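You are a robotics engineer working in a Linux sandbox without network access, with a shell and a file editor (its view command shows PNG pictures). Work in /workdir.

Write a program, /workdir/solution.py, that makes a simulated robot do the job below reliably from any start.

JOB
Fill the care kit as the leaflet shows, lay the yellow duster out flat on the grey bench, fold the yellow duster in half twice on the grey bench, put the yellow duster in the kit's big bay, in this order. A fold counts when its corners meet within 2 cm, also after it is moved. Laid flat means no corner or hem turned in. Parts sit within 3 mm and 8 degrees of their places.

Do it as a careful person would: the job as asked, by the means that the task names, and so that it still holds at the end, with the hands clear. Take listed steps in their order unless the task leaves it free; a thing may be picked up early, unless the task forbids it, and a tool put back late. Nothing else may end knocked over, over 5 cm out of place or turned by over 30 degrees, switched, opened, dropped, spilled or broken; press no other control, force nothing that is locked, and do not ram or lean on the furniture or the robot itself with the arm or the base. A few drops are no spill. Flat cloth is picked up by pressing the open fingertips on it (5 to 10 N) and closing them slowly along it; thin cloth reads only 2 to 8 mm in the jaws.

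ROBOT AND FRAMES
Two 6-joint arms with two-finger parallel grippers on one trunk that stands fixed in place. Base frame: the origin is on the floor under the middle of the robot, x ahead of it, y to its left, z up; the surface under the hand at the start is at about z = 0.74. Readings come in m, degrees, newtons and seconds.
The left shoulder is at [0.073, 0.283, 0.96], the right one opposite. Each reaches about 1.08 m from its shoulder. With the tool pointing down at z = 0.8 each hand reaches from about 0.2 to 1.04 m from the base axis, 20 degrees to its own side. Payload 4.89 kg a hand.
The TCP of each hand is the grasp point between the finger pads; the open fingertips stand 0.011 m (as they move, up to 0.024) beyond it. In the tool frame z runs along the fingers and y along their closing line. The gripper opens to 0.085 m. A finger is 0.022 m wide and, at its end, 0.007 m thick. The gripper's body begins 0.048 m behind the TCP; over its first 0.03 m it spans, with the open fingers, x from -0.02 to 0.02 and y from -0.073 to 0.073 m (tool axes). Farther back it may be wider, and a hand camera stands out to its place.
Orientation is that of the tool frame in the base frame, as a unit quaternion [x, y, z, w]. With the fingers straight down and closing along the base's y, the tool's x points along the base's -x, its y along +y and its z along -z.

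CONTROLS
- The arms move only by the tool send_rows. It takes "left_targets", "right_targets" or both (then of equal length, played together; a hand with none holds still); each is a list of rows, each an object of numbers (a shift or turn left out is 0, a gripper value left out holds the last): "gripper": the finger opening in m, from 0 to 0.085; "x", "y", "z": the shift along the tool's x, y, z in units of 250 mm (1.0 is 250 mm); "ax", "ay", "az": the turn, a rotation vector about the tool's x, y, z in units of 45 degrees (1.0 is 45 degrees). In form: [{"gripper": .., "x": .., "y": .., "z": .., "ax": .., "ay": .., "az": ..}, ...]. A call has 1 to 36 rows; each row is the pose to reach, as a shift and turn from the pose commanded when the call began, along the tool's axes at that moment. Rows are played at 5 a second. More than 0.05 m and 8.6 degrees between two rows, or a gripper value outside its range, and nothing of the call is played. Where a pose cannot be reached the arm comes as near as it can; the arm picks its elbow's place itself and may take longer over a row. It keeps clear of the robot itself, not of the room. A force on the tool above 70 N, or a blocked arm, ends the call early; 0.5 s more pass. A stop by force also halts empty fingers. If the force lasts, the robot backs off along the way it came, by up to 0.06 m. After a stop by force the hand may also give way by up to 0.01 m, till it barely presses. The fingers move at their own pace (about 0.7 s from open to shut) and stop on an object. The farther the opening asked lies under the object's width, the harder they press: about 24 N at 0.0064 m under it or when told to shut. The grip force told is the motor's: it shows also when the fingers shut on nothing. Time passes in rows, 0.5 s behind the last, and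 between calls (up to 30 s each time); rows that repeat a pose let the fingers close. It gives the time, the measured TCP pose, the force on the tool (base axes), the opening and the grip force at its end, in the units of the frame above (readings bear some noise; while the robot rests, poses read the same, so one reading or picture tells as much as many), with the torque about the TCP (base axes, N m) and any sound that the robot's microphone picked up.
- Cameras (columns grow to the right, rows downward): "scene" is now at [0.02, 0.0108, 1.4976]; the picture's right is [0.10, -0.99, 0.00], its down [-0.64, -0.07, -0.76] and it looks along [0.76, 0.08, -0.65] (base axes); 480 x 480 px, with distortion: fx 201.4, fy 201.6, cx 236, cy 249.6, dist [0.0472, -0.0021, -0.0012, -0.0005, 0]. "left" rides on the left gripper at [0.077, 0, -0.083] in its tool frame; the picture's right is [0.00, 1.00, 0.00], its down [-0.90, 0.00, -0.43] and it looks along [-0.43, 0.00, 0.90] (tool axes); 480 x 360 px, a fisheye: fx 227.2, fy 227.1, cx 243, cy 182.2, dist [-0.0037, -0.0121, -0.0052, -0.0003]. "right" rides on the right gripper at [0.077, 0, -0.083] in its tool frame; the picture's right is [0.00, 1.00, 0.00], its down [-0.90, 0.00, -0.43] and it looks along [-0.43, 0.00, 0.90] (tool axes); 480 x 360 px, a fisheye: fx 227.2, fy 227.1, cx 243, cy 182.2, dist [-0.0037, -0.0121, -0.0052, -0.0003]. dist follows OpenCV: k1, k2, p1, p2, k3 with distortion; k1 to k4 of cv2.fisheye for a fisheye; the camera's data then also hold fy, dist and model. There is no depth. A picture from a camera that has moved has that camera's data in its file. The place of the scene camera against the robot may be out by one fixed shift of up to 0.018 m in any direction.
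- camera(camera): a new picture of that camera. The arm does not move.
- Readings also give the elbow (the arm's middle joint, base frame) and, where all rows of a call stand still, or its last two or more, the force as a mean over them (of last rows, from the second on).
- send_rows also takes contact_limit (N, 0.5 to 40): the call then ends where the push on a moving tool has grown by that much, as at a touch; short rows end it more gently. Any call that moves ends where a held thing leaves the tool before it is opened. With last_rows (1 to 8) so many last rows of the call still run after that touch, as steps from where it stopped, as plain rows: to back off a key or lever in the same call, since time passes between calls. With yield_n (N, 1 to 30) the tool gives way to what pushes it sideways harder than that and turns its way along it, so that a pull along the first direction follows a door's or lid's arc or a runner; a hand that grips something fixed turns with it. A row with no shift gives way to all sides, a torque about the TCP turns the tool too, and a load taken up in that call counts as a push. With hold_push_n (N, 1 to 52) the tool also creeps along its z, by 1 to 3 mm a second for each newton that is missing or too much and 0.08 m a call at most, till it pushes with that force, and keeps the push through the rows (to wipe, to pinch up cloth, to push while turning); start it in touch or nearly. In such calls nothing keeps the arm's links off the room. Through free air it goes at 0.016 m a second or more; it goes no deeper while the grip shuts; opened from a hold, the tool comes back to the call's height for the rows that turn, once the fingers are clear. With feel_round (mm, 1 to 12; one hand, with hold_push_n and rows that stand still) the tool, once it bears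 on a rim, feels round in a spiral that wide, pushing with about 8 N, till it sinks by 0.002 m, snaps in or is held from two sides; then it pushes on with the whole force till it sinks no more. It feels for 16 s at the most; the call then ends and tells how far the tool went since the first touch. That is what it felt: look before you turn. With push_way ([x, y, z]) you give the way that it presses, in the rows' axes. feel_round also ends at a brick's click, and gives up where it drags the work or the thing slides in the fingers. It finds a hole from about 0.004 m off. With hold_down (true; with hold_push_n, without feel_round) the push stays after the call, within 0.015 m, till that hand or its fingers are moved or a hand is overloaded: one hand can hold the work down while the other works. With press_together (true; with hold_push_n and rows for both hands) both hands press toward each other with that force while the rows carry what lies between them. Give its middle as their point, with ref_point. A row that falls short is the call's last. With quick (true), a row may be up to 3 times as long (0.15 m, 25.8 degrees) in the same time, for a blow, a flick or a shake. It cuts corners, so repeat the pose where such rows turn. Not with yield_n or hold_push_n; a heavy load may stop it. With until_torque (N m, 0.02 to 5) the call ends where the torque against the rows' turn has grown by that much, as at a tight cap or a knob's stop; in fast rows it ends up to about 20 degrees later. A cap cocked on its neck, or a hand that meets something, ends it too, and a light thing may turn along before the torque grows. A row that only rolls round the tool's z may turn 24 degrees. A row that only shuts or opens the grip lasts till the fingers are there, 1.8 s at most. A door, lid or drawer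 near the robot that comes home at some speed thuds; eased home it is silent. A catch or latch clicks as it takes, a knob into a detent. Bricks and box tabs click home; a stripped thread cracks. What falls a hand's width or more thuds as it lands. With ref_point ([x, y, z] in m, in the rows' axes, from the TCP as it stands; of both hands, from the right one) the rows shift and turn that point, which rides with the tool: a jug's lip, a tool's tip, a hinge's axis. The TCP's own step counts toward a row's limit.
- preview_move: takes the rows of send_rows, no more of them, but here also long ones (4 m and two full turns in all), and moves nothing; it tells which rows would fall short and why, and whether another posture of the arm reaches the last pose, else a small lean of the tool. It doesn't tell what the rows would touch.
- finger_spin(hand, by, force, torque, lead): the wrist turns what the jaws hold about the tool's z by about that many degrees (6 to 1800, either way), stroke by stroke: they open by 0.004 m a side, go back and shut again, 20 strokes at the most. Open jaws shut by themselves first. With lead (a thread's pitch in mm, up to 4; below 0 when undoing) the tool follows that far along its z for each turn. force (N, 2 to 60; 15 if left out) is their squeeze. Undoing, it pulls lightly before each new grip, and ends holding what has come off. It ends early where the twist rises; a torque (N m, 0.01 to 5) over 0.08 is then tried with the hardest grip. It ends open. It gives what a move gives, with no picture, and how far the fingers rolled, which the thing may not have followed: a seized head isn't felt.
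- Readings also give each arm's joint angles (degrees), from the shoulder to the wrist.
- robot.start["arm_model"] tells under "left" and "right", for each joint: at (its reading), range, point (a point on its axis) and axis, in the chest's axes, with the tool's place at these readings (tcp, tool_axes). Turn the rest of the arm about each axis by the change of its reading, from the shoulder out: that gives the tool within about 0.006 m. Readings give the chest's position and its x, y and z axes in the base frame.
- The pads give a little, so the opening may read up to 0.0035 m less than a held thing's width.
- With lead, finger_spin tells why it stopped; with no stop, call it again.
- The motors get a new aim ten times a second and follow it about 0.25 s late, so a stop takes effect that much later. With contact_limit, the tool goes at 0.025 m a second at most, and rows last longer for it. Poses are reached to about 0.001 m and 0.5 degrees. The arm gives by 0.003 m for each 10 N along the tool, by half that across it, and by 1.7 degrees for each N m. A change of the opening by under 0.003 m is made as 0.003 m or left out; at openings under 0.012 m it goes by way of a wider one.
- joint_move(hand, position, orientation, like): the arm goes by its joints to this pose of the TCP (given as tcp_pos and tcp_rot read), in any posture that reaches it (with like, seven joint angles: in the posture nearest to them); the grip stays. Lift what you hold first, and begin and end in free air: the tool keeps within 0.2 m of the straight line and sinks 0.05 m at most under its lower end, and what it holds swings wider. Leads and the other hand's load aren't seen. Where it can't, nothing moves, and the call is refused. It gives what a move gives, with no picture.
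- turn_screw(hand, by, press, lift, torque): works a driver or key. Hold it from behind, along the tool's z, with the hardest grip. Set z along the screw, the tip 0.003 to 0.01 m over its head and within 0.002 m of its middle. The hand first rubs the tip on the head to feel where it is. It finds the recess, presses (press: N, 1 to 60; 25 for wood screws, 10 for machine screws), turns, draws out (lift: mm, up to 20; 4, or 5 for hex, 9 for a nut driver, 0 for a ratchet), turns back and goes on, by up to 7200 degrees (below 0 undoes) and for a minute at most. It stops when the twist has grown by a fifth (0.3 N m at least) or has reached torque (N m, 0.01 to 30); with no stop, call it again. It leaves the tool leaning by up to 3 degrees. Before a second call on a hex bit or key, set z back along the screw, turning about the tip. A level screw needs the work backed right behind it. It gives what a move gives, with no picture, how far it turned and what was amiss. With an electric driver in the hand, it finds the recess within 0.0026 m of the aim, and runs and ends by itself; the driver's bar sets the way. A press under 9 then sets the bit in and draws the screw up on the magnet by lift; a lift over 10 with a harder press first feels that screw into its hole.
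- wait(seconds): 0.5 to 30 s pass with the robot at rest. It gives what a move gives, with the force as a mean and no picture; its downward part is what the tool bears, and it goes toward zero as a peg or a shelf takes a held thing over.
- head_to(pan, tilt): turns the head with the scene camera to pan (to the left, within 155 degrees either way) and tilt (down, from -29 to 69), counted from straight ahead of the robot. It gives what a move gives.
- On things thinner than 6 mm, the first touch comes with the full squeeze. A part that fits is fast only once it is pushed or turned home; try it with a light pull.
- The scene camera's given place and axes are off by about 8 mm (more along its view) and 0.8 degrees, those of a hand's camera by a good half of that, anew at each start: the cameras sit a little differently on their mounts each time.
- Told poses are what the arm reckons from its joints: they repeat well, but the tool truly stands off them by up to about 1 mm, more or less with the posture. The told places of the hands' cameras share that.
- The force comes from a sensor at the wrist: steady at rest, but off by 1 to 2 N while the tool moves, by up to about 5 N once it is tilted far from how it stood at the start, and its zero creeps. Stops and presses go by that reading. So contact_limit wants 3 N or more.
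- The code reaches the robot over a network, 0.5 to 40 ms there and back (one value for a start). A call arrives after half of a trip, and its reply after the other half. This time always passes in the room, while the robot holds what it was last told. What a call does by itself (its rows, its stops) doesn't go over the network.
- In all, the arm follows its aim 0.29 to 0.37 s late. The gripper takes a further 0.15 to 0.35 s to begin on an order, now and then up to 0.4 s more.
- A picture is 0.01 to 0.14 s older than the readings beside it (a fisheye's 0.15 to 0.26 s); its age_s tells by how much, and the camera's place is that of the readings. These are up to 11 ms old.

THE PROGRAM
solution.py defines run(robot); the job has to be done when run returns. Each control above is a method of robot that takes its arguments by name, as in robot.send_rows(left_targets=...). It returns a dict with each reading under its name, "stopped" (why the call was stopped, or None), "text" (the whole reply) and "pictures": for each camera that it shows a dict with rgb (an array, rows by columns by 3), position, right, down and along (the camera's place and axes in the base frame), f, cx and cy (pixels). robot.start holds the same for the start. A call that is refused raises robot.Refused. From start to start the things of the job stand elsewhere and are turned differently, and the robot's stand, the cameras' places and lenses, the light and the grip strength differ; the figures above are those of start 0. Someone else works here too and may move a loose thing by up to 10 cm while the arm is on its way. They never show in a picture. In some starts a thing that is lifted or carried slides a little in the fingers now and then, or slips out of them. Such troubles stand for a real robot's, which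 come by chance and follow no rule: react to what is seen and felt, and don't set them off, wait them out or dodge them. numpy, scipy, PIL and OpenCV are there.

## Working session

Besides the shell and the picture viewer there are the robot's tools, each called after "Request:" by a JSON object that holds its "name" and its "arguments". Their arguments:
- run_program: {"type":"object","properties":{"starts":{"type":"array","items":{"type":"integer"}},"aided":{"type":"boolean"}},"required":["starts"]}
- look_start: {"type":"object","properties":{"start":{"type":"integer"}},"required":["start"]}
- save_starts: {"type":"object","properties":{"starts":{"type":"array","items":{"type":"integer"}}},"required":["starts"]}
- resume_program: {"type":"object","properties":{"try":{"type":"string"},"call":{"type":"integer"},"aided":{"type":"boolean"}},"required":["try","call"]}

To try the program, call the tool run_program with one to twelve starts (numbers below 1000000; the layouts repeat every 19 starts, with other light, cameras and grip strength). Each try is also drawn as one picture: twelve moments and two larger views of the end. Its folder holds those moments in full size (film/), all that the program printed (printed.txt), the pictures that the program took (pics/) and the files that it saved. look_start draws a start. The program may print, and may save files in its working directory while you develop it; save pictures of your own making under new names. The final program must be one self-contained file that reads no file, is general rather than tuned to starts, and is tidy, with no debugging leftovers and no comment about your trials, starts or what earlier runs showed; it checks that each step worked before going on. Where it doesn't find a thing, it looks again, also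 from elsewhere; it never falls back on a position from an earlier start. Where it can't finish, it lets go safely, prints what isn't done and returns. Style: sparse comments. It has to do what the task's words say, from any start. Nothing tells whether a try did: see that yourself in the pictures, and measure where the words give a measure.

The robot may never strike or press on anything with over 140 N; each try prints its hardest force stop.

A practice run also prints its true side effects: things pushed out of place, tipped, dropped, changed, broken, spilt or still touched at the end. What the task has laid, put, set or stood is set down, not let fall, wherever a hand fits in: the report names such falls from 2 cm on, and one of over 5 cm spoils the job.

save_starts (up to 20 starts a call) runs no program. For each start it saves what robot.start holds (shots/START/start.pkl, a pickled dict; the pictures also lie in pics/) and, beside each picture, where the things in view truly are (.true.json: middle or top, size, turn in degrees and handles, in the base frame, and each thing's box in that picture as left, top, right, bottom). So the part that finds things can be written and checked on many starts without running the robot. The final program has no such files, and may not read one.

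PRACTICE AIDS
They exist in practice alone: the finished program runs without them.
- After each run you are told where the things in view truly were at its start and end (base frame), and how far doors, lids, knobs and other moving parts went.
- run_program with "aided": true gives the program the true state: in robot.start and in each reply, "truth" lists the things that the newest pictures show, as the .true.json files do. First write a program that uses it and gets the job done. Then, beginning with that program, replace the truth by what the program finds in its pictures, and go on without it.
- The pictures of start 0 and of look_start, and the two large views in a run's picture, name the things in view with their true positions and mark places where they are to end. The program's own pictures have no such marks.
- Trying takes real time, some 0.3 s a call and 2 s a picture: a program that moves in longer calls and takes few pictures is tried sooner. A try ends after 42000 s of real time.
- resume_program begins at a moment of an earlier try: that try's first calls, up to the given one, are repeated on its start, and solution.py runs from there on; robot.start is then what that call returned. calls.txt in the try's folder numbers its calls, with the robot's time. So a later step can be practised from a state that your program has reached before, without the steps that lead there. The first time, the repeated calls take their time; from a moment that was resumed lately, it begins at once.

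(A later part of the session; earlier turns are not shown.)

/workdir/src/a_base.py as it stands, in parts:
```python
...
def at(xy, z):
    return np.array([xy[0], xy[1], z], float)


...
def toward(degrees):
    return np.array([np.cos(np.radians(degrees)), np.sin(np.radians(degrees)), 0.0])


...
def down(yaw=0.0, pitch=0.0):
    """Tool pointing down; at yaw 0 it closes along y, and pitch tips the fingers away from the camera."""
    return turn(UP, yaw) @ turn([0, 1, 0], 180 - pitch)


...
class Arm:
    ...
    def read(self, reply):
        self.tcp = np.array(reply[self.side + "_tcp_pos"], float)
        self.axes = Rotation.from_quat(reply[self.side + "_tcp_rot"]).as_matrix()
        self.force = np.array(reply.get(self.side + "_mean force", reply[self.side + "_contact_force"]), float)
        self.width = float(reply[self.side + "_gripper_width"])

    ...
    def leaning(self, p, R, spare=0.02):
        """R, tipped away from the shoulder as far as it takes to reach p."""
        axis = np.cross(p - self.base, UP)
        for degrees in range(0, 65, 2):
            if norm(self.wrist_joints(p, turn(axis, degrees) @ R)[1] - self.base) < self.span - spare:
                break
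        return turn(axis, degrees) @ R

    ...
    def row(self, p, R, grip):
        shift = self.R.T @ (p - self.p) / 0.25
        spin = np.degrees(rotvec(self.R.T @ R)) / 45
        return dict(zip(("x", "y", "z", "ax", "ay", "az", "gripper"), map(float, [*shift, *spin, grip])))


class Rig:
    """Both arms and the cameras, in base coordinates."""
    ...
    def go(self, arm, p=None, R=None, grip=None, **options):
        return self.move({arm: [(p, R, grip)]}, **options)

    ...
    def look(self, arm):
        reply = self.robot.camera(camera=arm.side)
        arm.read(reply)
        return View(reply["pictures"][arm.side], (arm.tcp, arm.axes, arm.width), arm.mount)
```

```bash
cd /workdir && cat src/b3_tray.py src/b4_scene.py
```

```text
# ---------------------------------------------------------------- the tray, the board and the bench

# The leaflet's order; each place from the tray's middle, and the radius of the ring or rim around it.
HOLES = {"cream stick": (0.133, 0.096, 0.0143), "orange stick": (0.133, 0.051, 0.0139),
         "brown stick": (0.133, 0.006, 0.0138), "black stick": (0.133, -0.039, 0.0137),
         "brush": (0.133, -0.091, 0.0116), "green tin": (0.072, 0.078, 0.0303), "red tin": (0.072, 0, 0.0303),
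         "bottle": (0.072, -0.078, 0.0174)}
BAY = np.array([[-0.1565, -0.1115], [0.035, 0.1115]])
FLOOR = BENCH + 0.006


class Slab:
    """A rectangular thing on the bench; p is the middle of its outline, which lies at the level top."""
    yaws = range(-90, 90, 3)

    def __init__(self, xy, yaw):
        self.p, self.R = at(xy, self.top), turn(UP, yaw)
        self.points, self.tangents = self.outline(0.008)

    @classmethod
    def outline(cls, spacing):
        return rectangle(-cls.half, cls.half, spacing)

    def prior(self):
        return self.p, self.R, np.diag(np.array([0.02, 0.02, 1e-5, 1e-5, 1e-5, 0.1]) ** -2)

    def edges(self, eye):
        return self.p + self.points @ self.R.T, self.tangents @ self.R.T

    def hides(self, points, eye):
        share = np.maximum(self.top - points[:, 2:], 0) / (eye[2] - points[:, 2:])
        return (points[:, 2] < self.top - 0.001) & self.solid(points + share * (eye - points))

    def local(self, xy):
        return (np.asarray(xy)[..., :2] - self.p[:2]) @ self.R[:2, :2]

    def place(self, xy, z):
        return at(self.p + self.R @ at(xy, 0), z)

    def outside(self, xy):
        """How far these places are from it, seen from above."""
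        return norm(np.maximum(abs(self.local(xy)) - self.half, 0))

    def solid(self, points):
        return self.outside(points) == 0

    @classmethod
    def find(cls, views, grid, others=()):
        """The best match in these views, by the step from dark to light across its outline."""
        slopes = 0
        for view in views:
            uv = view.project(grid.points(cls.top))
            image = cv2.GaussianBlur(pick(view.tint, uv)[..., 0], (0, 0), 1)
            slopes = slopes + np.clip(np.gradient(image), -0.03, 0.03) * (pick(view.clear, uv) > 0.99)
        span, options = int(norm(cls.half) / grid.cell) + 1, []
        for yaw in cls.yaws:
            points, tangents = (v @ turn(UP, yaw).T for v in cls.outline(grid.cell))
            kernels = np.zeros((2, 2 * span + 1, 2 * span + 1), np.float32)
            i, j = np.round(points[:, :2] / grid.cell + span).astype(int).T
            kernels[:, i, j] = np.cross(UP, tangents)[:, :2].T
            score = sum(cv2.filter2D(s, -1, k, borderType=cv2.BORDER_CONSTANT) for s, k in zip(slopes, kernels))
            options += [(score.max(), cls(xy, yaw)) for xy in grid.peaks(score, 1, 0)]
        found = [slab for _, slab in sorted(options, key=lambda option: -option[0])[:2]]
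        for slab in found:
            fit([slab], views, others)
        return max(found, key=lambda slab: slab.sharp, default=None)


class Board(Slab):
    top, half = BENCH + 0.008, np.array([0.15, 0.105])


class Leaflet(Slab):
    """It stands like a tent, and is found by the foot of its face."""
    top, half, yaws = BENCH, np.array([0.097, 0.21]), range(-39, 40, 2)

    @classmethod
    def outline(cls, spacing):
        points, tangents = super().outline(spacing)
        foot = points[:, 0] < 0.001 - cls.half[0]
        return points[foot], tangents[foot]

    def skin(self):
        x, y = np.meshgrid(np.linspace(-1, 1, 31), np.linspace(-1, 1, 25))
        return self.p + np.dstack([x * self.half[0], y * self.half[1], 0.268 * (1 - abs(x))]).reshape(-1, 3) @ self.R.T


class Tray(Slab):
    top, half, yaws = BENCH + 0.022, np.array([0.165, 0.12]), range(-180, 180, 3)

    def __init__(self, xy, yaw):
        super().__init__(xy, yaw)
        lines = [(self.points, self.tangents), rectangle(*BAY)]
        lines += [([x, y, 0] + r * ring(r, 0.002), np.cross(UP, ring(r, 0.002))) for x, y, r in HOLES.values()]
        self.points, self.tangents = (np.vstack(v) for v in zip(*lines))

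    def solid(self, points):
        xy = self.local(points)
        return super().solid(points) & ~((xy > BAY[0]) & (xy < BAY[1])).all(-1)

    def seated(self, name):
        """The part as it stands in its hole."""
        part = Part(name, self.place(HOLES[name], FLOOR))
        part.p[2] += part.height / 2
        return part


def bench_front(views):
    """The x of the bench's front edge, where its wooden trim meets the grey top."""
    grid = Grid([0.25, -0.6], [0.75, 0.7], 0.002)
    tint, seen = grid.mosaic(views, [view.tint[..., 2] for view in views])
    steps = -np.diff(cv2.GaussianBlur(tint.clip(0, 0.3), (0, 0), 1), axis=0) * (seen[1:] > 0) * (seen[:-1] > 0)
    return grid.low[0] + grid.cell * steps.sum(1).argmax() - 0.002


# ---------------------------------------------------------------- the scene

class Scene:
    """What is known of the bench, and moves that keep clear of it."""

    def __init__(self, rig):
        self.rig, self.parts = rig, {}
        self.duster = np.zeros((0, 3))
        self.tray = self.board = self.leaflet = None

    def survey(self):
        """Finds the things on the bench, and where the cameras really sit on the hands."""
        rig, left, right = self.rig, self.rig.left, self.rig.right
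        whole = Grid([0.3, -0.8], [1.2, 0.8], 0.004)
        for x, y in (0.56, 0.3), (0.68, 0.34), (0.5, 0.42), (0.62, 0.2):
            high = {arm: at([x, arm.sign * y], 1.07) for arm in rig.arms}
            rig.move({arm: [(at(arm.p, max(arm.p[2], 1.06)),), (p, arm.leaning(p, down()), OPEN)]
                      for arm, p in high.items()}, rest=2)
            views = [rig.look(arm) for arm in rig.arms]
            self.tray, self.board = Tray.find(views[:1], whole), Board.find(views[1:], whole)
            if self.tray and self.board and self.tray.sharp > 0.5 and self.board.sharp > 0.4:
                break
        else:
            raise Trouble("the kit's tray and the parts board are not in sight")
        self.front = bench_front(views)
        behind = Grid([self.front + 0.25, -0.6], [self.front + 0.75, 0.7], 0.004)
        self.leaflet = Leaflet.find(views, behind)
        self.update()

        holes = self.tray.place((0.06, 0), BENCH)
        of_tray = self.views(left, [(holes - [0.06, 0, 0], 0, 0.27), (holes, 75, 0.14), (holes, -75, 0.14),
                                    (holes + [0.03, 0, 0], 0, 0.14)])
        self.tray = Tray.find(of_tray, whole)
        fit([self.tray], of_tray, mount=left.mount)
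        self.park(left)
        of_parts = self.views(right, [(self.board.p + [x, y, 0], yaw, height) for x, y, yaw, height in (
            (-0.06, 0, 0, 0.26), (0, -0.03, 80, 0.21), (0, 0.03, -80, 0.21), (0.1, -0.02, 0, 0.22))])
        self.board = Board.find(of_parts, whole)
        fit([self.board], of_parts, mount=right.mount)
        around = Grid([self.front - 0.03, self.board.p[1] - 0.3], self.board.p + 0.33, 0.003)
        found = sum((search(name, of_parts, around) for name in HOLES), [])
        for part in sorted(found, key=lambda part: -part.mark):
            if part.mark > SURE and part.name not in self.parts and all(
                    norm(part.p - other.p) > 0.02 for other in self.parts.values()):
                self.parts[part.name] = part
        for part in self.parts.values():
            self.seat(part)
        fit([self.board, *self.parts.values()], of_parts, reaches=(0.002, 0.001, 0.001), mount=right.mount)
        for view, arm in zip(views, rig.arms):
            view.remount(arm.mount)
        views += of_tray + of_parts
        self.front = bench_front(views)
        self.leaflet = Leaflet.find(views, behind)
        self.chart_duster(views)

    def chart_duster(self, views):
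        grid = Grid([self.front, -0.7], [self.front + 0.55, 0.7], 0.005)
        yellow, seen = grid.mosaic(views, [view.yellow() for view in views], BENCH + 0.01)
        mask = (yellow > 0.5) & (self.tray.outside(grid.xy) > 0.005) & (self.leaflet.outside(grid.xy) > 0.01)
        for part in self.parts.values():
            mask &= norm(grid.xy - part.p[:2]) > 0.04
        mask = cv2.morphologyEx(mask.astype(np.uint8), cv2.MORPH_OPEN, np.ones((5, 5)))
        height = np.minimum(0.03 + 2 * grid.cell * cv2.distanceTransform(mask, cv2.DIST_L2, 3), 0.08)
        cells = (mask > 0) & (np.indices(mask.shape) % 2 == 0).all(0)
        self.duster = np.vstack([np.column_stack([grid.xy[cells], BENCH + s * height[cells]]) for s in (0.4, 1)])
        self.update()

    def update(self, without=None):
        """Gathers points on all that the hands have to keep clear of."""
        skins = [part.skin(0.007)[0] for part in self.others(without)]
        self.cloud = np.vstack([self.duster, self.leaflet.skin(), *skins])

    def others(self, name):
        return [part for part in self.parts.values() if part.name != name]

    def level(self, points):
        """The height of what carries things at these places."""
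        z = np.where(np.asarray(points)[..., 0] < self.front - 0.01, 0, BENCH)
        z = np.where(self.board.solid(points), Board.top, z)
        z = np.where(self.tray.outside(points) == 0, FLOOR, z)
        return np.where(self.tray.solid(points), Tray.top, z)

    def seat(self, part):
        """Holds a part that rests on one level to that level in further fits."""
        rims = part.rims()
        levels = self.level(rims)
        sink = rims[:, 2].min() - levels.max()
        if np.ptp(levels) == 0 and abs(sink) < 0.005 and (abs(part.axis[2]) > 0.99 or abs(part.axis[2]) < 0.1):
            if abs(part.axis[2]) > 0.99:
                part.R = frame(np.sign(part.axis[2]) * UP)
                part.slack = np.diag(np.array([0.02, 0.02, 0.0003, 0.002, 0.002, 0.1]) ** -2)
            part.p[2] -= part.rims()[:, 2].min() - levels.max()

    def room(self, arm, p, R, opening, held=None):
        """The least distance from the arm, and from what it holds, to the things around; and to what is below."""
        middles, sizes = hand_boxes(opening)
        near = self.cloud[norm(self.cloud - p + 0.08 * R[:, 2]) < 0.23]
        gaps = [0.1, norm(np.maximum(abs(((near - p) @ R)[:, None] - middles) - sizes, 0)).min(initial=1)]
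        centres, radii = (v[18:54] for v in arm.balls(p, R))
        gaps.append((norm(self.cloud[self.cloud[:, 2] > 0.85][::3, None] - centres) - radii).min(initial=1))
        gaps.append((norm(np.maximum(np.column_stack([centres[:, 0] - 0.2, abs(centres[:, 1]) - 0.25]), 0)) - radii).min())
        points = p + (middles[:, None] + sizes[:, None] * CORNERS).reshape(-1, 3) @ R.T
        if held:
            gaps.append(held.distance(near).min(initial=1))
            points = np.vstack([points, held.rims()])
        return min(gaps), min((points[:, 2] - self.level(points)).min(), (centres[:, 2] - radii).min() - Tray.top)

    def travel(self, arm, p, R, opening=None, held=None, rest=2):
        """Goes up, over and down to this pose, no higher than it has to."""
        wide = max(arm.grip, opening or 0) if held is None else 2 * held.radius
        for z in np.arange(max(arm.p[2], p[2]), 1.25, 0.012):
            ends = [(at(q, z), arm.leaning(at(q, z), S, 0.012)) for q, S in ((arm.p, arm.R), (p, R))]
            angle, pose = arm.between(*ends)
            poses = [pose(s) for s in np.linspace(0, 1, 2 + int(max(norm(p - arm.p) / 0.02, angle / 10)))]
            carried = [held and held.moved(q + S @ arm.R.T @ (held.p - arm.p) - held.p, S @ arm.R.T) for q, S in poses]
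            if all(min(self.room(arm, *pose, wide, part)) > 0.012 for pose, part in zip(poses, carried)):
                break
        else:
            raise Trouble("the %s hand has no free way" % arm.side)
        if min(self.rig.gap({arm: pose}) for pose in (*poses, (p, R))) < 0.05:
            if not self.park(self.rig.other(arm)):
                raise Trouble("the arms are in each other's way")
        self.rig.move({arm: [ends[0], (*ends[1], opening), (p, R)]}, speed=0.13 if held else 0.22, rest=rest)

    def park(self, arm):
        """Takes the arm off to its own side; tells whether it had to move."""
        p = at([0.45, arm.sign * 0.5], 1.02)
        if norm(arm.p - p) < 0.02:
            return False
        top = at(arm.p, max(arm.p[2], 0.92))
        self.rig.go(arm, top, arm.leaning(top, arm.R, 0.012))
        self.travel(arm, p, down(), rest=0)
        return True

    def views(self, arm, wishes):
        """Pictures from above these places (place, yaw, height of the hand), as far as the hand can get there."""
        views = []
        for xy, yaw, height in wishes:
            for back in np.arange(0, 0.3, 0.02):
                p = at(xy[:2] - back * unit(xy - arm.base)[:2], BENCH + height)
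                R = arm.leaning(p, down(yaw))
                if arm.reaches(p, R) and R[2, 2] < -0.8 and min(self.room(arm, p, R, OPEN)) > 0.02:
                    self.travel(arm, p, R, OPEN)
                    views.append(self.rig.look(arm))
                    break
        if not views:
            raise Trouble("the %s hand cannot get a view" % arm.side)
        return views

    def nearest(self, xy):
        return min(self.rig.arms, key=lambda arm: norm(arm.base[:2] - xy[:2]))
```

```bash
cd /workdir && cat src/b5_kit.py; cat dev/kitlog.py dev/exp11.py dev/mk.sh dev/dbg.py
```

```text
# ---------------------------------------------------------------- filling the kit

# The width that the jaws meet, and the heights on the part where its fingertips end from above and cross it aslant.
HOLDS = {"stick": (0.0156, 0.04, 0.052), "brush": (0.0288, 0.056, 0.066), "tin": (0.05, 0.021, 0.026),
         "bottle": (0.034, 0.032, 0.042)}


def aligning(a, b):
    """The least turn that takes direction a to b."""
    return turn(np.cross(a, b), heading([a @ b, norm(np.cross(a, b))]))


class Grasp:
    """A way to take a part: the hand's axes, and how far the fingertips pass the axis at some height on it."""

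    def __init__(self, arm, part, R, height, past, play):
        self.arm, self.R, self.height, self.past = arm, R, height, past
        self.width = HOLDS[part.name.split()[-1]][0]
        self.opening = min(OPEN, self.width + 2 * play)
        self.aim(part)

    def aim(self, part):
        self.part = part
        crossing = part.p + part.axis * (self.height - part.height / 2)
        self.p = crossing + self.R[:, 2] * (self.past - fingertip(self.width))

    def after(self, p, spin):
        """The hand's pose that has turned the part by spin and brought its middle to p."""
        return p + spin @ (self.p - self.part.p), spin @ self.R


class Kit:
    def __init__(self, scene):
        self.scene, self.rig = scene, scene.rig
        self.held = None

    def fill(self):
        for _ in range(3):
            for name in HOLES:
                if not self.is_home(name):
                    self.bring_home(name)
            if self.inspect():
                return
        raise Trouble("not all parts sit in the kit")

    def is_home(self, name):
        part = self.scene.parts.get(name)
        return part is not None and norm(part.p - self.scene.tray.seated(name).p) < 0.003 and part.axis[2] > 0.993

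    def inspect(self):
        """Looks at the tray anew, and at each part in its hole."""
        scene = self.scene
        holes = scene.tray.place((0.08, 0), BENCH)
        views = scene.views(self.rig.left, [(holes, 60, 0.15), (holes, -60, 0.15), (holes + [0.03, 0, 0], 0, 0.15)])
        self.follow_tray(views)
        for name in HOLES:
            part = scene.tray.seated(name)
            part.slack = np.diag(np.array([0.003, 0.003, 0.003, 0.05, 0.05, 0.1]) ** -2)
            if part.settle(views, [scene.tray, *scene.others(name)], (0.003, 0.002, 0.001)) > LIKELY:
                scene.parts[name] = part
            else:
                scene.parts.pop(name, None)
        return all(map(self.is_home, HOLES))

    def follow_tray(self, views, others=()):
        """Fits the tray to these views, finding it anew if it was moved; tells how far it went."""
        scene, old = self.scene, self.scene.tray
        home = [name for name in HOLES if self.is_home(name)]
        tray = Tray(old.p, heading(old.R[:, 0]))
        fit([tray], views, [*others, *map(old.seated, home)], (0.003, 0.002, 0.001, 0.001))
        if tray.sharp < 0.6:
            tray = Tray.find(views, Grid(old.p - 0.35, old.p + 0.35, 0.004), others)
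            if tray is None or tray.sharp < 0.55:
                raise Trouble("the tray is not in sight")
        scene.tray = tray
        scene.parts.update({name: tray.seated(name) for name in home})
        return norm(tray.p - old.p)

    def bring_home(self, name):
        scene = self.scene
        last = scene.parts[name].p if name in scene.parts else scene.board.p
        for _ in range(14):
            try:
                if name not in scene.parts:
                    self.seek(name, last)
                if self.is_home(name):
                    return
                last = scene.parts[name].p
                scene.update(name)
                self.advance(scene.parts[name])
            except Trouble as trouble:
                print("%s: %s" % (name, trouble))
                if self.held:
                    last = self.held.arm.tcp
                    self.abandon()
                scene.parts.pop(name, None)
            scene.update()
        raise Trouble("the %s is not in the kit" % name)

    def seek(self, name, last):
        """Looks for a part: first where it was last, then all over the bench."""
        scene = self.scene
        sweep = [at([scene.front + x, y], 0) for x in (0.13, 0.35) for y in scene.tray.p[1] + np.arange(0.2, -0.9, -0.25)]
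        for place in (last, *sorted(sweep, key=lambda p: norm(p[:2] - last[:2]))):
            views = scene.views(scene.nearest(place), [(place - [0.02, 0, 0], 0, 0.23), (place - [0, 0.03, 0], 70, 0.2),
                                                       (place + [0, 0.03, 0], -70, 0.2)])
            grid = Grid([max(place[0] - 0.25, scene.front - 0.03), place[1] - 0.25], place + 0.25, 0.003)
            for level in BENCH + 0.004, Tray.top:
                found = search(name, views, grid, scene.others(name), level)
                if found and found[0].mark > SURE:
                    scene.seat(found[0])
                    found[0].settle(views, [scene.tray, *scene.others(name)], (0.002, 0.001))
                    scene.parts[name] = found[0]
                    return
        raise Lost("the %s is nowhere to be seen" % name)

    def advance(self, part):
        """One carry: into its hole if the left hand can do that, else to where and how it serves better."""
        left = self.rig.left
        grasps = self.grasps(part)
        if part.axis[2] > 0.998:
            seated = self.scene.tray.seated(part.name)
            direct = self.choose([g for g in grasps if g.arm is left], [seated.p], UP)
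            if direct:
                self.take(direct[0])
                return self.insert(direct[1])
        for axis in [UP] if part.axis[2] > 0.7 else [UP, None] if part.axis[2] > -0.7 else [None]:
            plan = self.choose_stage(part, grasps, axis)
            if plan:
                self.take(plan[0])
                return self.set_down(*plan[1:])
        raise Trouble("no hand can take it")

    def grasps(self, part):
        """The ways to take the part where it is, the best first."""
        _, tips, crossing = HOLDS[part.name.split()[-1]]
        level = float(self.scene.level(part.rims()).max())
        options = []
        if abs(part.axis[2]) > 0.7:
            upright = part.axis[2] > 0
            for yaw, pitch in itertools.product(range(-180, 180, 15), (0, 15, 30) if upright else (-45,)):
                R = aligning(UP, part.axis * np.sign(part.axis[2])) @ down(yaw, pitch)
                options.append((R, tips + 0.0003 * pitch if upright else crossing, 0, 0.0003 * pitch + 2e-5 * abs(yaw)))
        else:
            for lean, side in itertools.product((0, 42, 52), (0, 180)):
                R = turn(np.cross(UP, part.axis), lean) @ down(heading(part.axis) + side)
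                sin, cos = np.sin(np.radians(lean)), np.cos(np.radians(lean))
                past = min(0.014, (min(part.p[2] - level, part.radius) - 0.002 - 0.011 * sin) / cos)
                options.append((R, crossing, past, 0))
        grasps = []
        for arm, (R, height, past, cost) in itertools.product(self.rig.arms, options):
            for play in 0.012, 0.008, 0.005:
                grasp = Grasp(arm, part, R, height, past, play)
                if not (arm.reaches(grasp.p, R) and arm.reaches(grasp.p - 0.04 * R[:, 2], R, 0.008)):
                    break
                around, below = self.scene.room(arm, grasp.p, R, grasp.opening)
                if around > 0.002 and below > 0.001:
                    grasp.worth = min(around, 0.02) + play - cost
                    grasps.append(grasp)
                    break
        return sorted(grasps, key=lambda grasp: -grasp.worth)

    def choose(self, grasps, places, axis):
        """The best grasp, and the turn and place to go with it, that bring the part's axis to this one."""
        best = None
        for grasp in grasps[:8]:
            arm = grasp.arm
            tipped = aligning(grasp.part.axis, axis)
            for (k, place), yaw in itertools.product(enumerate(places), range(-180, 180, 15) if axis[2] else [0]):
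                spin = turn(UP, yaw) @ tipped
                p, R = grasp.after(place, spin)
                worth = grasp.worth - 0.002 * k - 6e-5 * abs(arm.roll(p, R)) - 1e-5 * abs(yaw)
                if R[2, 2] > -0.6 or best and worth + 0.02 < best[0]:
                    continue
                if arm.reaches(p, R) and arm.reaches(p + 0.03 * UP, R, 0.008):
                    around, below = self.scene.room(arm, p, R, grasp.width + 0.016)
                    worth += min(around, 0.02)
                    if around > 0.004 and below > 0.002 and (not best or worth > best[0]):
                        best = worth, grasp, spin, place
        return best and best[1:]

    def choose_stage(self, part, grasps, axis):
        """A plan to put the part down within the left hand's reach: upright, or lying with its top to the robot."""
        scene, left = self.scene, self.rig.left
        grid = Grid([scene.front + 0.05, -0.4], [scene.front + 0.42, 0.5], 0.015)
        xy = grid.xy.reshape(-1, 2)
        margin = 0.012 + (part.radius if axis is UP else 0.05)
        xy = xy[np.ptp(scene.level(xy[:, None] + margin * ring(1, 0.5)[:, :2]), axis=1) == 0]
        xy = xy[(scene.level(xy) < Tray.top) & (norm(xy - left.base[:2]) < 0.88)]
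        free = np.array([norm(scene.cloud[:, :2] - spot).min() for spot in xy])
        cost = (norm(xy - part.p[:2]) + norm(xy - scene.tray.place(HOLES[part.name], 0)[:2])
                - 6 * np.minimum(free, 0.08) + 0.1 * (scene.level(xy) == Board.top))
        for arm in self.rig.arms:
            own = [grasp for grasp in grasps if grasp.arm is arm]
            spots = []
            for k in np.argsort(cost):
                if free[k] > margin and norm(xy[k] - arm.base[:2]) < 0.89 and all(norm(xy[k] - s) > 0.04 for s in spots):
                    spots.append(xy[k])
            rise = part.height / 2 if axis is UP else part.radius
            places = [at(spot, scene.level(spot) + rise) for spot in spots[:5]]
            for way in [UP] if axis is UP else map(toward, (180, 150, -150, 120, -120)):
                plan = self.choose(own, places, way)
                if plan:
                    return plan
        return None

    def take(self, grasp):
        scene, rig, arm, name = self.scene, self.rig, grasp.arm, grasp.part.name
        others = [scene.tray, *scene.others(name)]
        back = grasp.R[:, 2] * (0.045 if grasp.part.radius > 0.02 else 0.07)
        scene.update()
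        scene.travel(arm, grasp.p - back, arm.leaning(grasp.p - back, grasp.R, 0.008), OPEN)
        scene.update(name)
        views = []
        for opening in OPEN, grasp.opening, grasp.opening:
            views.append(rig.look(arm))
            part = grasp.part.moved(0)
            part.slack = grasp.part.slack
            scene.seat(part)
            part.settle(views, others)
            if part.mark < LIKELY or part.likeness(views[-1:], [part.p], [part.axis], others)[0] < 0.15:
                raise Trouble("it is not where it was")
            grasp.aim(part)
            if opening == OPEN:
                rig.go(arm, grasp.p - 0.6 * back, grasp.R, grasp.opening, rest=1)
            if norm(grasp.p - arm.p) < 0.0012:
                break
            self.held = grasp
            if rig.go(arm, grasp.p, rest=2, contact_limit=6):
                raise Trouble("the hand touched something on its way to it")
        self.held = grasp
        rig.go(arm, grip=max(grasp.width - 0.007, 0), rest=1)
        if not -0.006 < arm.width - grasp.width < 0.003:
            raise Trouble("the jaws did not close on it")
        grasp.p, grasp.R = arm.tcp, arm.axes
        grasp.part.p -= grasp.R[:, 1] * ((grasp.part.p - grasp.p) @ grasp.R[:, 1])
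        del scene.parts[name]
        rig.go(arm, arm.p + 0.012 * UP, speed=0.06)

    def carried(self):
        """The held part, where the hand has it now."""
        grasp, arm = self.held, self.held.arm
        spin = arm.R @ grasp.R.T
        return grasp.part.moved(arm.p + spin @ (grasp.part.p - grasp.p) - grasp.part.p, spin)

    def check_hold(self):
        """Looks at the part in the hand, and notes how it has slid."""
        grasp, arm = self.held, self.held.arm
        view = self.rig.look(arm)
        arm.p, arm.R = arm.tcp, arm.axes
        if arm.width < grasp.width - 0.008:
            raise Trouble("it slipped out of the hand")
        for give, reaches in (1, (0.002, 0.001)), (8, (0.008, 0.005, 0.003, 0.002, 0.001)):
            part = self.carried()
            axes = np.kron(np.eye(2), arm.R)
            sigma = np.array([0.0003 * give, 0.0001, 0.0003 * give, 0.001, 0.004 * give, 0.004 * give])
            part.slack = axes @ np.diag(sigma ** -2) @ axes.T
            if part.settle([view], (), reaches) > SURE:
                break
        if part.mark > LIKELY:
            grasp.part, grasp.p, grasp.R = part, arm.p, arm.R
        return view

    def lower(self, depth, limit=3.5):
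        """Goes down until the part bears on something; tells whether it does."""
        arm = self.held.arm
        stopped = self.rig.go(arm, arm.p - depth * UP, speed=0.008, contact_limit=limit)
        if stopped and arm.width < self.held.width - 0.008:
            raise Trouble("it slipped out of the hand")
        return bool(stopped)

    def set_down(self, spin, place):
        scene, grasp, arm = self.scene, self.held, self.held.arm
        axis = spin @ grasp.part.axis
        axis = UP if axis[2] > 0.7 else unit(at(axis, 0))
        p, R = grasp.after(place + 0.014 * UP, spin)
        scene.travel(arm, p, R, held=self.carried())
        self.check_hold()
        part = self.carried()
        p, R = grasp.after(place, aligning(part.axis, axis) @ arm.R @ grasp.R.T)
        if self.rig.go(arm, p + 0.004 * UP, R, contact_limit=4) or not self.lower(0.016):
            print("%s: it did not touch down where expected" % part.name)
        self.let_go()

    def insert(self, spin):
        scene, rig, grasp, arm = self.scene, self.rig, self.held, self.held.arm
        name, depth = grasp.part.name, Tray.top - FLOOR
        for _ in range(4):
            p, R = grasp.after(scene.tray.seated(name).p + (depth + 0.013) * UP, spin)
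            scene.travel(arm, p, R, held=self.carried())
            view = self.check_hold()
            went = self.follow_tray([view], [self.carried()])
            scene.update(name)
            spin = aligning(self.carried().axis, UP) @ arm.R @ grasp.R.T
            if went < 0.01:
                break
        p, R = grasp.after(scene.tray.seated(name).p, spin)
        rig.go(arm, p + (depth + 0.003) * UP, R, rest=2, contact_limit=5)
        self.lower(arm.p[2] - p[2] - depth + 0.004, 4)
        if arm.tcp[2] - p[2] > depth - 0.003:
            rig.play({arm: [(arm.p, arm.R, arm.grip)] * 4}, hold_push_n=10, feel_round=4,
                     push_way=(arm.R.T @ -UP).tolist())
        if arm.tcp[2] - p[2] > depth - 0.004:
            raise Trouble("it did not find its hole")
        if arm.tcp[2] - p[2] > 0.004:
            rig.go(arm, at(arm.p, p[2] + 0.003), contact_limit=15)
        self.lower(arm.p[2] - p[2] + 0.004, 6)
        if arm.tcp[2] - p[2] > 0.002:
            rig.play({arm: [(arm.p, arm.R, arm.grip)] * 10}, hold_push_n=22, push_way=(arm.R.T @ -UP).tolist())
        self.let_go()
        part = scene.tray.seated(name)
        part.slack = np.diag(np.array([0.001, 0.001, 0.003, 0.02, 0.02, 0.1]) ** -2)
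        if part.settle([rig.look(arm)], [scene.tray, *scene.others(name)], (0.003, 0.002, 0.001)) < LIKELY:
            raise Trouble("it is not seen in its hole")
        scene.parts[name] = part

    def let_go(self):
        grasp, arm = self.held, self.held.arm
        self.rig.settle(arm)
        self.rig.go(arm, arm.p + UP * np.clip(0.0003 * arm.force[2] - 0.0003, 0, 0.005))
        part = self.carried()
        self.rig.go(arm, grip=min(OPEN, grasp.width + 0.016), rest=1)
        self.held = None
        self.scene.seat(part)
        self.scene.parts[part.name] = part
        p = arm.p - arm.R[:, 2] * (0.04 if part.radius > 0.02 else 0.062)
        self.rig.move({arm: [(arm.p - 0.03 * arm.R[:, 2],), (p, arm.leaning(p, arm.R, 0.008)), (None, None, OPEN)]},
                      speed=0.1, rest=1)

    def abandon(self):
        """Puts down whatever is still in the hand, and backs away."""
        grasp, arm = self.held, self.held.arm
        self.rig.settle(arm)
        if arm.grip < grasp.width and arm.width > grasp.width - 0.008:
            self.lower(np.clip(self.carried().rims()[:, 2].min() - BENCH + 0.01, 0.005, 0.2))
        self.let_go()
from dbg import *
TN=dict(zip(HOLES,['cream filler stick','orange filler stick','brown filler stick','black filler stick','round wax brush','green wax tin','red wax tin','oil bottle']))
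SPY=[None]
def mm(v): return np.round(np.array(v)*1000,1).tolist()
def err(part):
    t=SPY[0].T.get(TN[part.name])
    return 'no truth' if not t else 'err %s tilt %.0f/%s'%(mm(part.p-t['centre']),np.degrees(np.arccos(np.clip(part.axis[2],-1,1))),t['tilt'])
def hook(cls,name,before=None,after=None):
    f=getattr(cls,name)
    def g(self,*a,**k):
        if before: before(self,*a,**k)
        r=f(self,*a,**k)
        if after: after(self,r,*a,**k)
        return r
    setattr(cls,name,g)
say=lambda *a:SPY[0].say(*a)
def ang(R): return 'yaw %.0f lean %.0f'%(heading(R[:,1])-90,np.degrees(np.arccos(-R[2,2])))
hook(Scene,'survey',after=lambda s,r:[say('front',round(s.front,3),'tray',s.tray.p,round(s.tray.sharp,2),'board',round(s.board.sharp,2),'leaflet',s.leaflet.p,round(heading(s.leaflet.R[:,0])),round(s.leaflet.sharp,2),(SPY[0].T.get('care kit leaflet') or {}).get('centre'),mm(s.rig.left.mount),mm(s.rig.right.mount))]+[print('    ',p.name,round(p.mark,2),err(p)) for p in s.parts.values()])
hook(Kit,'take',before=lambda s,g:say('TAKE',g.part.name,g.arm.side,g.part.p,ang(g.R),'open',round(g.opening,3),'worth',round(g.worth,3)),after=lambda s,r,g:say('  took w',g.arm.width,'mark %.2f'%g.part.mark,err(g.part)))
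hook(Kit,'check_hold',after=lambda s,r:say('  hold mark %.2f'%getattr(s.held.part,'mark',0),'in hand',mm((s.held.part.p-s.held.p)@s.held.R),err(s.carried()),'w',s.held.arm.width))
hook(Kit,'set_down',before=lambda s,spin,place:say('SET',place,ang(spin@s.held.R)))
hook(Kit,'insert',before=lambda s,spin:say('INSERT',ang(spin@s.held.R)),after=lambda s,r,spin:[say('  home',s.is_home(p.name),'mark %.2f'%p.mark,mm(p.p-s.scene.tray.seated(p.name).p),err(p)) for p in list(s.scene.parts.values())[-1:]])
hook(Kit,'follow_tray',after=lambda s,r,*a:say('  tray went',mm(r),round(s.scene.tray.sharp,2)))
hook(Kit,'lower',after=lambda s,r,*a:say('  lower',r,'foot',mm(s.carried().rims()[:,2].min()-BENCH),s.held.arm.force))
hook(Kit,'seek',before=lambda s,n,l:say('SEEK',n,l),after=lambda s,r,n,l:say('  found',s.scene.parts[n].p,'%.2f'%s.scene.parts[n].mark,err(s.scene.parts[n])))
hook(Kit,'inspect',after=lambda s,r:say('INSPECT',r,[(round(float(p.mark),2),mm(norm(p.p-s.scene.tray.seated(p.name).p)),round(np.degrees(np.arccos(p.axis[2])))) for p in s.scene.parts.values() if hasattr(p,'mark')]))
hook(Kit,'abandon',before=lambda s:say('ABANDON'))
@quiet
def run(robot):
    spy=SPY[0]=Spy(robot); rig=Rig(spy); scene=Scene(rig); scene.survey(); Kit(scene).fill(); say('KIT DONE')
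#!/bin/bash
# dev build: sources + logging hooks + experiment
cd /workdir; (cat src/*.py; echo; echo "import sys; sys.path.insert(0,'/workdir/dev')"; for f in "$@"; do cat dev/$f; done) > solution.py; python3 -m py_compile solution.py && python3 -m pyflakes solution.py 2>/dev/null | grep -v "may be undefined\|unable to detect" | head
import os,time,pickle,numpy as np,cv2
import sys,traceback
LOG=None
def quiet(f):
    def run(robot):
        sys.stdout=open('log.txt','w',buffering=1)
        try: f(robot)
        except Exception: traceback.print_exc(file=sys.stdout)
        sys.stdout=sys.__stdout__
    return run
np.set_printoptions(precision=4,suppress=True,linewidth=200)
class Spy:
    def __init__(s,robot):
        s._r=robot; s.start=robot.start; s.Refused=robot.Refused; s.T={}; s.n=0; s.t=robot.start.get('time',0); s.t0=time.time(); s._up(robot.start); s.log=[]
    def _up(s,r):
        for t in r.get('truth') or []: s.T[t['name']]=t
    def __getattr__(s,k):
        f=getattr(s._r,k)
        def g(**kw):
            r=f(**kw); s.n+=1; s.t=r.get('time',s.t); s.reply=r
            if k=='camera':
                s._up(r); c=kw['camera']; s.log.append((s.n,c,r.get('truth')))
                pickle.dump(s.log,open('truthlog.pkl','wb'))
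            else: s.last=r
            import re
            tx=' | '.join(l for l in r['text'].split('\n') if l.strip() and not re.match(r"(time|left_|right_|chest|head pan|(left|right) joints allow)",l))
            tx=re.sub(r'[^|]*as much as was asked[^|]*','',tx).strip(' |')
            if k!='camera' and tx: print(f'   [{s.n}] {k}:',tx[:330])
            return r
        return g
    def say(s,*a): print(f'[{s.n} {s.t:.0f}s {time.time()-s.t0:.0f}r]',*a,flush=True)
    def duster(s):
        d=s.T.get('yellow duster')
        return (d['own_corners'],d['lies_open'],d['top_z']) if d else None
def startno(): return int(os.getcwd().split('start')[-1].split('_')[0])
def draw(name,view,grid,o=None,pts=(),z=0.743,true=None):
    im=np.ascontiguousarray(view.sample(view.rgb,grid.points(z)))
    px=lambda p:tuple(int(v) for v in ((np.asarray(p[:2])-grid.low)/grid.cell)[::-1])
    if o is not None: cv2.polylines(im,[np.array([px(c) for c in o.corners])],True,(0,0,255),1)
    for p,c in zip(pts,[(255,0,0),(0,160,0)]*4): cv2.circle(im,px(p),9,c,2)
    for p in (true if true is not None else []): cv2.drawMarker(im,px(p),(255,0,255),cv2.MARKER_CROSS,10,2)
    cv2.imwrite(name,im[::-1,::-1,::-1])
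```

```bash
cd /workdir && python3 - <<'E'
import re
s=open('src/a_base.py').read()
s=s.replace("""        reply = self.robot.camera(camera=arm.side)
        arm.read(reply)
""","""        reply = self.robot.camera(camera=arm.side)
""")
open('src/a_base.py','w').write(s)
E
dev/mk.sh kitlog.py exp11.py; cat dev/off.py dev/nth.sh dev/sheet.py; ls runs | tail -5
```

```text
import pickle,glob,sys,types,json,numpy as np
sys.path.insert(0,'/workdir/dev')
np.set_printoptions(precision=4,suppress=True,linewidth=200)
exec('\n'.join(open(f).read() for f in sorted(glob.glob('/workdir/src/*.py'))))
def fake(i):
    r=types.SimpleNamespace(start=pickle.load(open(f'/workdir/shots/{i}/start.pkl','rb'))); return Rig(r)
def loadview(f,mount=None,opening=0.085):
    from PIL import Image
    f=f.replace('.png',''); p=json.load(open(f+'.json')); p['rgb']=np.array(Image.open(f+'.png').convert('RGB'))
    C=np.array([p['right'],p['down'],p['along']]).T; T=np.array([[0,1,0],[-.9026,0,-.4304],[-.4304,0,.9026]]).T
    R=C@T.T; return View(p,(np.array(p['position'])-R@[.077,0,-.083],R,opening),np.zeros(6) if mount is None else mount)
from tr import truth
N=['cream filler stick','orange filler stick','brown filler stick','black filler stick','round wax brush','green wax tin','red wax tin','oil bottle']
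def pics(run,cam): return sorted(glob.glob(f'/workdir/runs/{run}/pics/*_{cam}.png'))
def runs(prefix): return sorted((d.split('/')[-1] for d in glob.glob(f'/workdir/runs/{prefix}_*')),key=lambda s:int(s.split('start')[1]))
def lay(run): return int(run.split('start')[1])%19
def truepart(run,k):
    t=truth(lay(run))[N[k]]; ax=UP
    if t['tilt']>80: ax=toward(180 if lay(run)==12 else 0)
    return Part(list(SHAPES)[k],t['centre'],ax)
def overlay(v,things,sc=2,box=None):
    im=cv2.resize(v.rgb,None,fx=sc,fy=sc,interpolation=cv2.INTER_CUBIC)
    for t in things:
        p=t.edges(v.p)[0]
        for o in things: p=p[~o.hides(p,v.p)]
        for u in v.project(p): cv2.circle(im,tuple((((u+.5)*sc-.5)*8).astype(int).tolist()),4,(0,255,255),-1,shift=3)
    if box is not None:
        u=((v.project(box[0])+.5)*sc).astype(int); h=box[1]; im=np.pad(im,((h,h),(h,h),(0,0)))[max(u[1],0):max(u[1],0)+2*h,max(u[0],0):max(u[0],0)+2*h]; im=cv2.resize(im,(2*h,2*h)) if im.size else np.zeros((2*h,2*h,3),np.uint8)
    return im[::-1,::-1]
def tile(ims,cols,out='/workdir/dev/a.png'):
    ims=list(ims)+[np.zeros_like(ims[0])]*(-len(ims)%cols)
    cv2.imwrite(out,np.vstack([np.hstack(ims[i:i+cols]) for i in range(0,len(ims),cols)])[...,::-1])
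_truth=truth
def fulltruth(run):
    T=_truth(lay(run))
    for n,c,t in pickle.load(open(f'/workdir/runs/{run}/truthlog.pkl','rb')):
        for o in t or []: T.setdefault(o['name'],o)
    return T
#!/bin/bash
# nth.sh runprefix camera k  -> k-th picture (0 = start) of each start
for d in /workdir/runs/$1*; do ls $d/pics/*_$2.png | sed -n "$(($3+1))p"; done
import sys
from PIL import Image, ImageDraw
# usage: sheet.py out cols scale [r] files...
out=sys.argv[1]; cols=int(sys.argv[2]); sc=float(sys.argv[3]); fs=sys.argv[4:]
rot=fs[0]=='r'
if rot: fs=fs[1:]
import os
fs=[f for f in fs if os.path.exists(f)]
ims=[Image.open(f).convert('RGB') for f in fs]
if rot: ims=[i.rotate(180) if 'scene' not in f else i for i,f in zip(ims,fs)]
ims=[i.resize((int(i.width*sc),int(i.height*sc)),Image.LANCZOS) for i in ims]
w=max(i.width for i in ims); h=max(i.height for i in ims)
W=Image.new('RGB',(w*cols,h*((len(ims)+cols-1)//cols)))
for k,im in enumerate(ims):
    ImageDraw.Draw(im).text((3,3),'/'.join(fs[k].split('/')[-3:]).replace('pics/',''),fill=(0,255,255))
    W.paste(im,((k%cols)*w,(k//cols)*h))
W.save(out)
023_start32
023_start34
023_start35
023_start37
024_start21
```

Request:
{"name": "run_program", "arguments": {"starts": [21], "aided": true}}

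```text
start 21: the program ran to its end; ended at 206 s after 99 calls; force stops 0; side effects: none; picture: runs/025_start21/film.png
truly, at the start (base frame, m): green wax tin middle [0.511, -0.24, 0.766], turned 22.0 degrees; red wax tin middle [0.444, -0.337, 0.764], turned 176.0 degrees; oil bottle middle [0.732, -0.236, 0.79], turned -5.0 degrees; cream filler stick middle [0.514, -0.383, 0.783], turned -76.0 degrees; orange filler stick middle [0.52, -0.326, 0.783], turned -76.0 degrees; brown filler stick middle [0.586, -0.238, 0.783], turned -76.0 degrees; black filler stick middle [0.591, -0.3, 0.783], turned -76.0 degrees; round wax brush middle [0.699, -0.319, 0.788], turned 16.0 degrees; yellow duster middle [0.604, -0.014, 0.762], its own corners [[0.658, 0.052, 0.741], [0.701, -0.037, 0.741], [0.585, 0.015, 0.797], [0.57, 0.09, 0.741]], 20% lying open; grey bench top [0.745, 0.01, 0.74], turned -90.0 degrees; kit's big bay top [0.544, 0.335, 0.746], turned -90.0 degrees; care kit tray middle [0.605, 0.335, 0.751], turned -90.0 degrees; polish parts board middle [0.601, -0.298, 0.744], turned -76.0 degrees; care kit leaflet middle [0.915, 0.045, 0.873], turned -95.0 degrees
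truly, at the end (base frame, m): green wax tin middle [0.511, -0.24, 0.766], turned 22.0 degrees; red wax tin middle [0.444, -0.337, 0.764], turned 176.0 degrees; oil bottle middle [0.732, -0.236, 0.79], turned -5.0 degrees; cream filler stick middle [0.514, -0.383, 0.783], turned -76.0 degrees; orange filler stick middle [0.52, -0.326, 0.783], turned -76.0 degrees; brown filler stick middle [0.586, -0.238, 0.783], turned -76.0 degrees; black filler stick middle [0.591, -0.3, 0.783], turned -76.0 degrees; round wax brush middle [0.699, -0.319, 0.788], turned 16.0 degrees; yellow duster middle [0.604, -0.014, 0.762], its own corners [[0.658, 0.052, 0.741], [0.701, -0.037, 0.741], [0.585, 0.015, 0.797], [0.57, 0.09, 0.741]], 20% lying open; grey bench top [0.745, 0.01, 0.74], turned -90.0 degrees; kit's big bay top [0.544, 0.335, 0.746], turned -90.0 degrees; polish parts board middle [0.601, -0.298, 0.744], turned -76.0 degrees; care kit tray middle [0.605, 0.335, 0.751], turned -90.0 degrees
```

```bash
cd /workdir && cat runs/025_start21/log.txt | cut -c1-260 | head -90
```

```text
[21 40s 44r] front 0.404 tray [0.6048 0.3349 0.762 ] 0.98 board 0.87 leaflet [0.9182 0.036  0.74  ] -5 0.94 [0.915, 0.045, 0.873] [-5.3, 0.9, -9.5, -2.6, 4.8, -5.0] [3.7, -0.5, -4.0, -2.5, -2.5, 4.2]
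     red tin 0.75 err [0.3, -0.8, -0.4] tilt 15/16
     brush 0.74 err [1.2, -0.7, 0.3] tilt 0/0
     cream stick 0.71 err [-0.2, -1.0, 0.0] tilt 0/0
     bottle 0.67 err [0.5, 0.5, 0.0] tilt 0/0
     brown stick 0.63 err [0.0, 0.0, 0.0] tilt 0/0
     orange stick 0.59 err [-0.2, -0.7, 0.1] tilt 0/0
     black stick 0.59 err [0.3, -0.9, 0.0] tilt 0/0
[21 40s 44r] TAKE cream stick left [ 0.5138 -0.384   0.783 ] yaw -75 lean 15 open 0.04 worth 0.026
cream stick: the left hand has no free way
[21 40s 45r] SEEK cream stick [ 0.5138 -0.384   0.783 ]
[27 56s 58r]   found [ 0.5139 -0.3836  0.7831] 0.79 err [-0.1, -0.6, 0.1] tilt 0/0
[27 56s 58r] TAKE cream stick left [ 0.5139 -0.3836  0.7831] yaw -75 lean 15 open 0.04 worth 0.026
cream stick: the left hand has no free way
[27 56s 58r] SEEK cream stick [ 0.5139 -0.3836  0.7831]
[33 69s 69r]   found [ 0.514  -0.3835  0.783 ] 0.78 err [-0.0, -0.5, 0.0] tilt 0/0
[33 69s 69r] TAKE cream stick left [ 0.514  -0.3835  0.783 ] yaw -75 lean 15 open 0.04 worth 0.026
cream stick: the left hand has no free way
[33 69s 69r] SEEK cream stick [ 0.514  -0.3835  0.783 ]
[39 81s 79r]   found [ 0.5139 -0.3837  0.7831] 0.85 err [-0.1, -0.7, 0.1] tilt 0/0
[39 81s 80r] TAKE cream stick left [ 0.5139 -0.3837  0.7831] yaw -75 lean 15 open 0.04 worth 0.026
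cream stick: the left hand has no free way
[39 81s 80r] SEEK cream stick [ 0.5139 -0.3837  0.7831]
[45 94s 91r]   found [ 0.5139 -0.3836  0.783 ] 0.79 err [-0.1, -0.6, 0.0] tilt 0/0
[45 94s 91r] TAKE cream stick left [ 0.5139 -0.3836  0.783 ] yaw -75 lean 15 open 0.04 worth 0.026
cream stick: the left hand has no free way
[45 94s 91r] SEEK cream stick [ 0.5139 -0.3836  0.783 ]
[51 106s 102r]   found [ 0.5138 -0.3837  0.7831] 0.79 err [-0.2, -0.7, 0.1] tilt 0/0
[51 106s 102r] TAKE cream stick left [ 0.5138 -0.3837  0.7831] yaw -75 lean 15 open 0.04 worth 0.026
cream stick: the left hand has no free way
[51 106s 103r] SEEK cream stick [ 0.5138 -0.3837  0.7831]
[57 119s 114r]   found [ 0.514  -0.3835  0.783 ] 0.77 err [0.0, -0.5, 0.0] tilt 0/0
[57 119s 114r] TAKE cream stick left [ 0.514  -0.3835  0.783 ] yaw -75 lean 15 open 0.04 worth 0.026
cream stick: the left hand has no free way
[57 119s 115r] SEEK cream stick [ 0.514  -0.3835  0.783 ]
[63 131s 126r]   found [ 0.5136 -0.3834  0.7831] 0.77 err [-0.4, -0.4, 0.1] tilt 0/0
[63 131s 126r] TAKE cream stick left [ 0.5136 -0.3834  0.7831] yaw -75 lean 15 open 0.04 worth 0.026
cream stick: the left hand has no free way
[63 131s 126r] SEEK cream stick [ 0.5136 -0.3834  0.7831]
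[69 144s 137r]   found [ 0.514  -0.3835  0.783 ] 0.76 err [-0.0, -0.5, 0.0] tilt 0/0
[69 144s 137r] TAKE cream stick left [ 0.514  -0.3835  0.783 ] yaw -75 lean 15 open 0.04 worth 0.026
cream stick: the left hand has no free way
[69 144s 138r] SEEK cream stick [ 0.514  -0.3835  0.783 ]
[75 156s 149r]   found [ 0.5139 -0.3834  0.7831] 0.76 err [-0.1, -0.4, 0.1] tilt 0/0
[75 156s 149r] TAKE cream stick left [ 0.5139 -0.3834  0.7831] yaw -75 lean 15 open 0.04 worth 0.026
cream stick: the left hand has no free way
[75 156s 149r] SEEK cream stick [ 0.5139 -0.3834  0.7831]
[81 169s 160r]   found [ 0.5139 -0.3835  0.783 ] 0.85 err [-0.1, -0.5, 0.0] tilt 0/0
[81 169s 161r] TAKE cream stick left [ 0.5139 -0.3835  0.783 ] yaw -75 lean 15 open 0.04 worth 0.026
cream stick: the left hand has no free way
[81 169s 161r] SEEK cream stick [ 0.5139 -0.3835  0.783 ]
[87 181s 172r]   found [ 0.514  -0.3833  0.7831] 0.79 err [-0.0, -0.3, 0.1] tilt 0/0
[87 181s 172r] TAKE cream stick left [ 0.514  -0.3833  0.7831] yaw -75 lean 15 open 0.04 worth 0.026
cream stick: the left hand has no free way
[87 181s 173r] SEEK cream stick [ 0.514  -0.3833  0.7831]
[93 194s 184r]   found [ 0.5137 -0.3835  0.7831] 0.80 err [-0.3, -0.5, 0.1] tilt 0/0
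[93 194s 184r] TAKE cream stick left [ 0.5137 -0.3835  0.7831] yaw -75 lean 15 open 0.04 worth 0.026
cream stick: the left hand has no free way
[93 194s 184r] SEEK cream stick [ 0.5137 -0.3835  0.7831]
[99 206s 196r]   found [ 0.5139 -0.3838  0.7831] 0.82 err [-0.1, -0.8, 0.1] tilt 0/0
[99 206s 196r] TAKE cream stick left [ 0.5139 -0.3838  0.7831] yaw -75 lean 15 open 0.04 worth 0.026
cream stick: the left hand has no free way
Traceback (most recent call last):
  File "/workdir/dev/dbg.py", line 7, in run
    try: f(robot)
         ~^^^^^^^
  File "solution.py", line 1266, in run
    spy=SPY[0]=Spy(robot); rig=Rig(spy); scene=Scene(rig); scene.survey(); Kit(scene).fill(); say('KIT DONE')
                                                                           ~~~~~~~~~~~~~~~^^
  File "solution.py", line 939, in fill
    self.bring_home(name)
    ~~~~~~~~~~~~~~~^^^^^^
  File "solution.py", line 996, in bring_home
    raise Trouble("the %s is not in the kit" % name)
<run_path>.Trouble: the cream stick is not in the kit
```

```bash
cd /workdir && cat > dev/exp12.py <<'E'
from dbg import *
@quiet
def run(robot):
    rig=Rig(robot); L,R=rig.left,rig.right
    rig.go(R,at([0.45,-0.5],1.02))
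    rig.go(R,at([0.3,-0.85],1.1))
    first=True
    for z in (0.8,0.93,1.08):
      for h in (-35,-45,-52,-58,-64,-70):
        out=[]
        for r in (0.45,0.55,0.65,0.75,0.85,0.9):
            p=at(L.base+r*toward(h),z); S=L.leaning(p,down(h))
            rep=robot.preview_move(left_targets=[L.row(at(L.base+r*toward(-20),z),down(-20),0.085),L.row(p,S,0.085)])
            if first: print(rep.keys(),rep['text']); first=False
            out.append(rep['text'][:150].replace('\n',' '))
        print(z,h); [print('    ',r,o) for r,o in zip((0.45,0.55,0.65,0.75,0.85,0.9),out)]
E
dev/mk.sh exp12.py
```

```text
(no output)
```

Request:
{"name": "run_program", "arguments": {"starts": [21], "aided": true}}

```text
start 21: the program ran to its end; ended at 5 s after 110 calls; force stops 0; side effects: none; picture: runs/026_start21/film.png
truly, at the start (base frame, m): green wax tin middle [0.511, -0.24, 0.766], turned 22.0 degrees; red wax tin middle [0.444, -0.337, 0.764], turned 176.0 degrees; oil bottle middle [0.732, -0.236, 0.79], turned -5.0 degrees; cream filler stick middle [0.514, -0.383, 0.783], turned -76.0 degrees; orange filler stick middle [0.52, -0.326, 0.783], turned -76.0 degrees; brown filler stick middle [0.586, -0.238, 0.783], turned -76.0 degrees; black filler stick middle [0.591, -0.3, 0.783], turned -76.0 degrees; round wax brush middle [0.699, -0.319, 0.788], turned 16.0 degrees; yellow duster middle [0.604, -0.014, 0.762], its own corners [[0.658, 0.052, 0.741], [0.701, -0.037, 0.741], [0.585, 0.015, 0.797], [0.57, 0.09, 0.741]], 20% lying open; grey bench top [0.745, 0.01, 0.74], turned -90.0 degrees; kit's big bay top [0.544, 0.335, 0.746], turned -90.0 degrees; care kit tray middle [0.605, 0.335, 0.751], turned -90.0 degrees; polish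 parts board middle [0.601, -0.298, 0.744], turned -76.0 degrees; care kit leaflet middle [0.915, 0.045, 0.873], turned -95.0 degrees
truly, at the end (base frame, m): green wax tin middle [0.511, -0.24, 0.766], turned 22.0 degrees; red wax tin middle [0.444, -0.337, 0.764], turned 176.0 degrees; oil bottle middle [0.732, -0.236, 0.79], turned -5.0 degrees; cream filler stick middle [0.514, -0.383, 0.783], turned -76.0 degrees; orange filler stick middle [0.52, -0.326, 0.783], turned -76.0 degrees; brown filler stick middle [0.586, -0.238, 0.783], turned -76.0 degrees; black filler stick middle [0.591, -0.3, 0.783], turned -76.0 degrees; round wax brush middle [0.699, -0.319, 0.788], turned 16.0 degrees; yellow duster middle [0.604, -0.014, 0.762], its own corners [[0.658, 0.052, 0.741], [0.701, -0.037, 0.741], [0.585, 0.015, 0.797], [0.57, 0.09, 0.741]], 20% lying open; grey bench top [0.745, 0.01, 0.74], turned -90.0 degrees; kit's big bay top [0.544, 0.335, 0.746], turned -90.0 degrees; care kit tray middle [0.605, 0.335, 0.751], turned -90.0 degrees; care kit leaflet middle [0.915, 0.045, 0.873], turned -95.0 degrees
```

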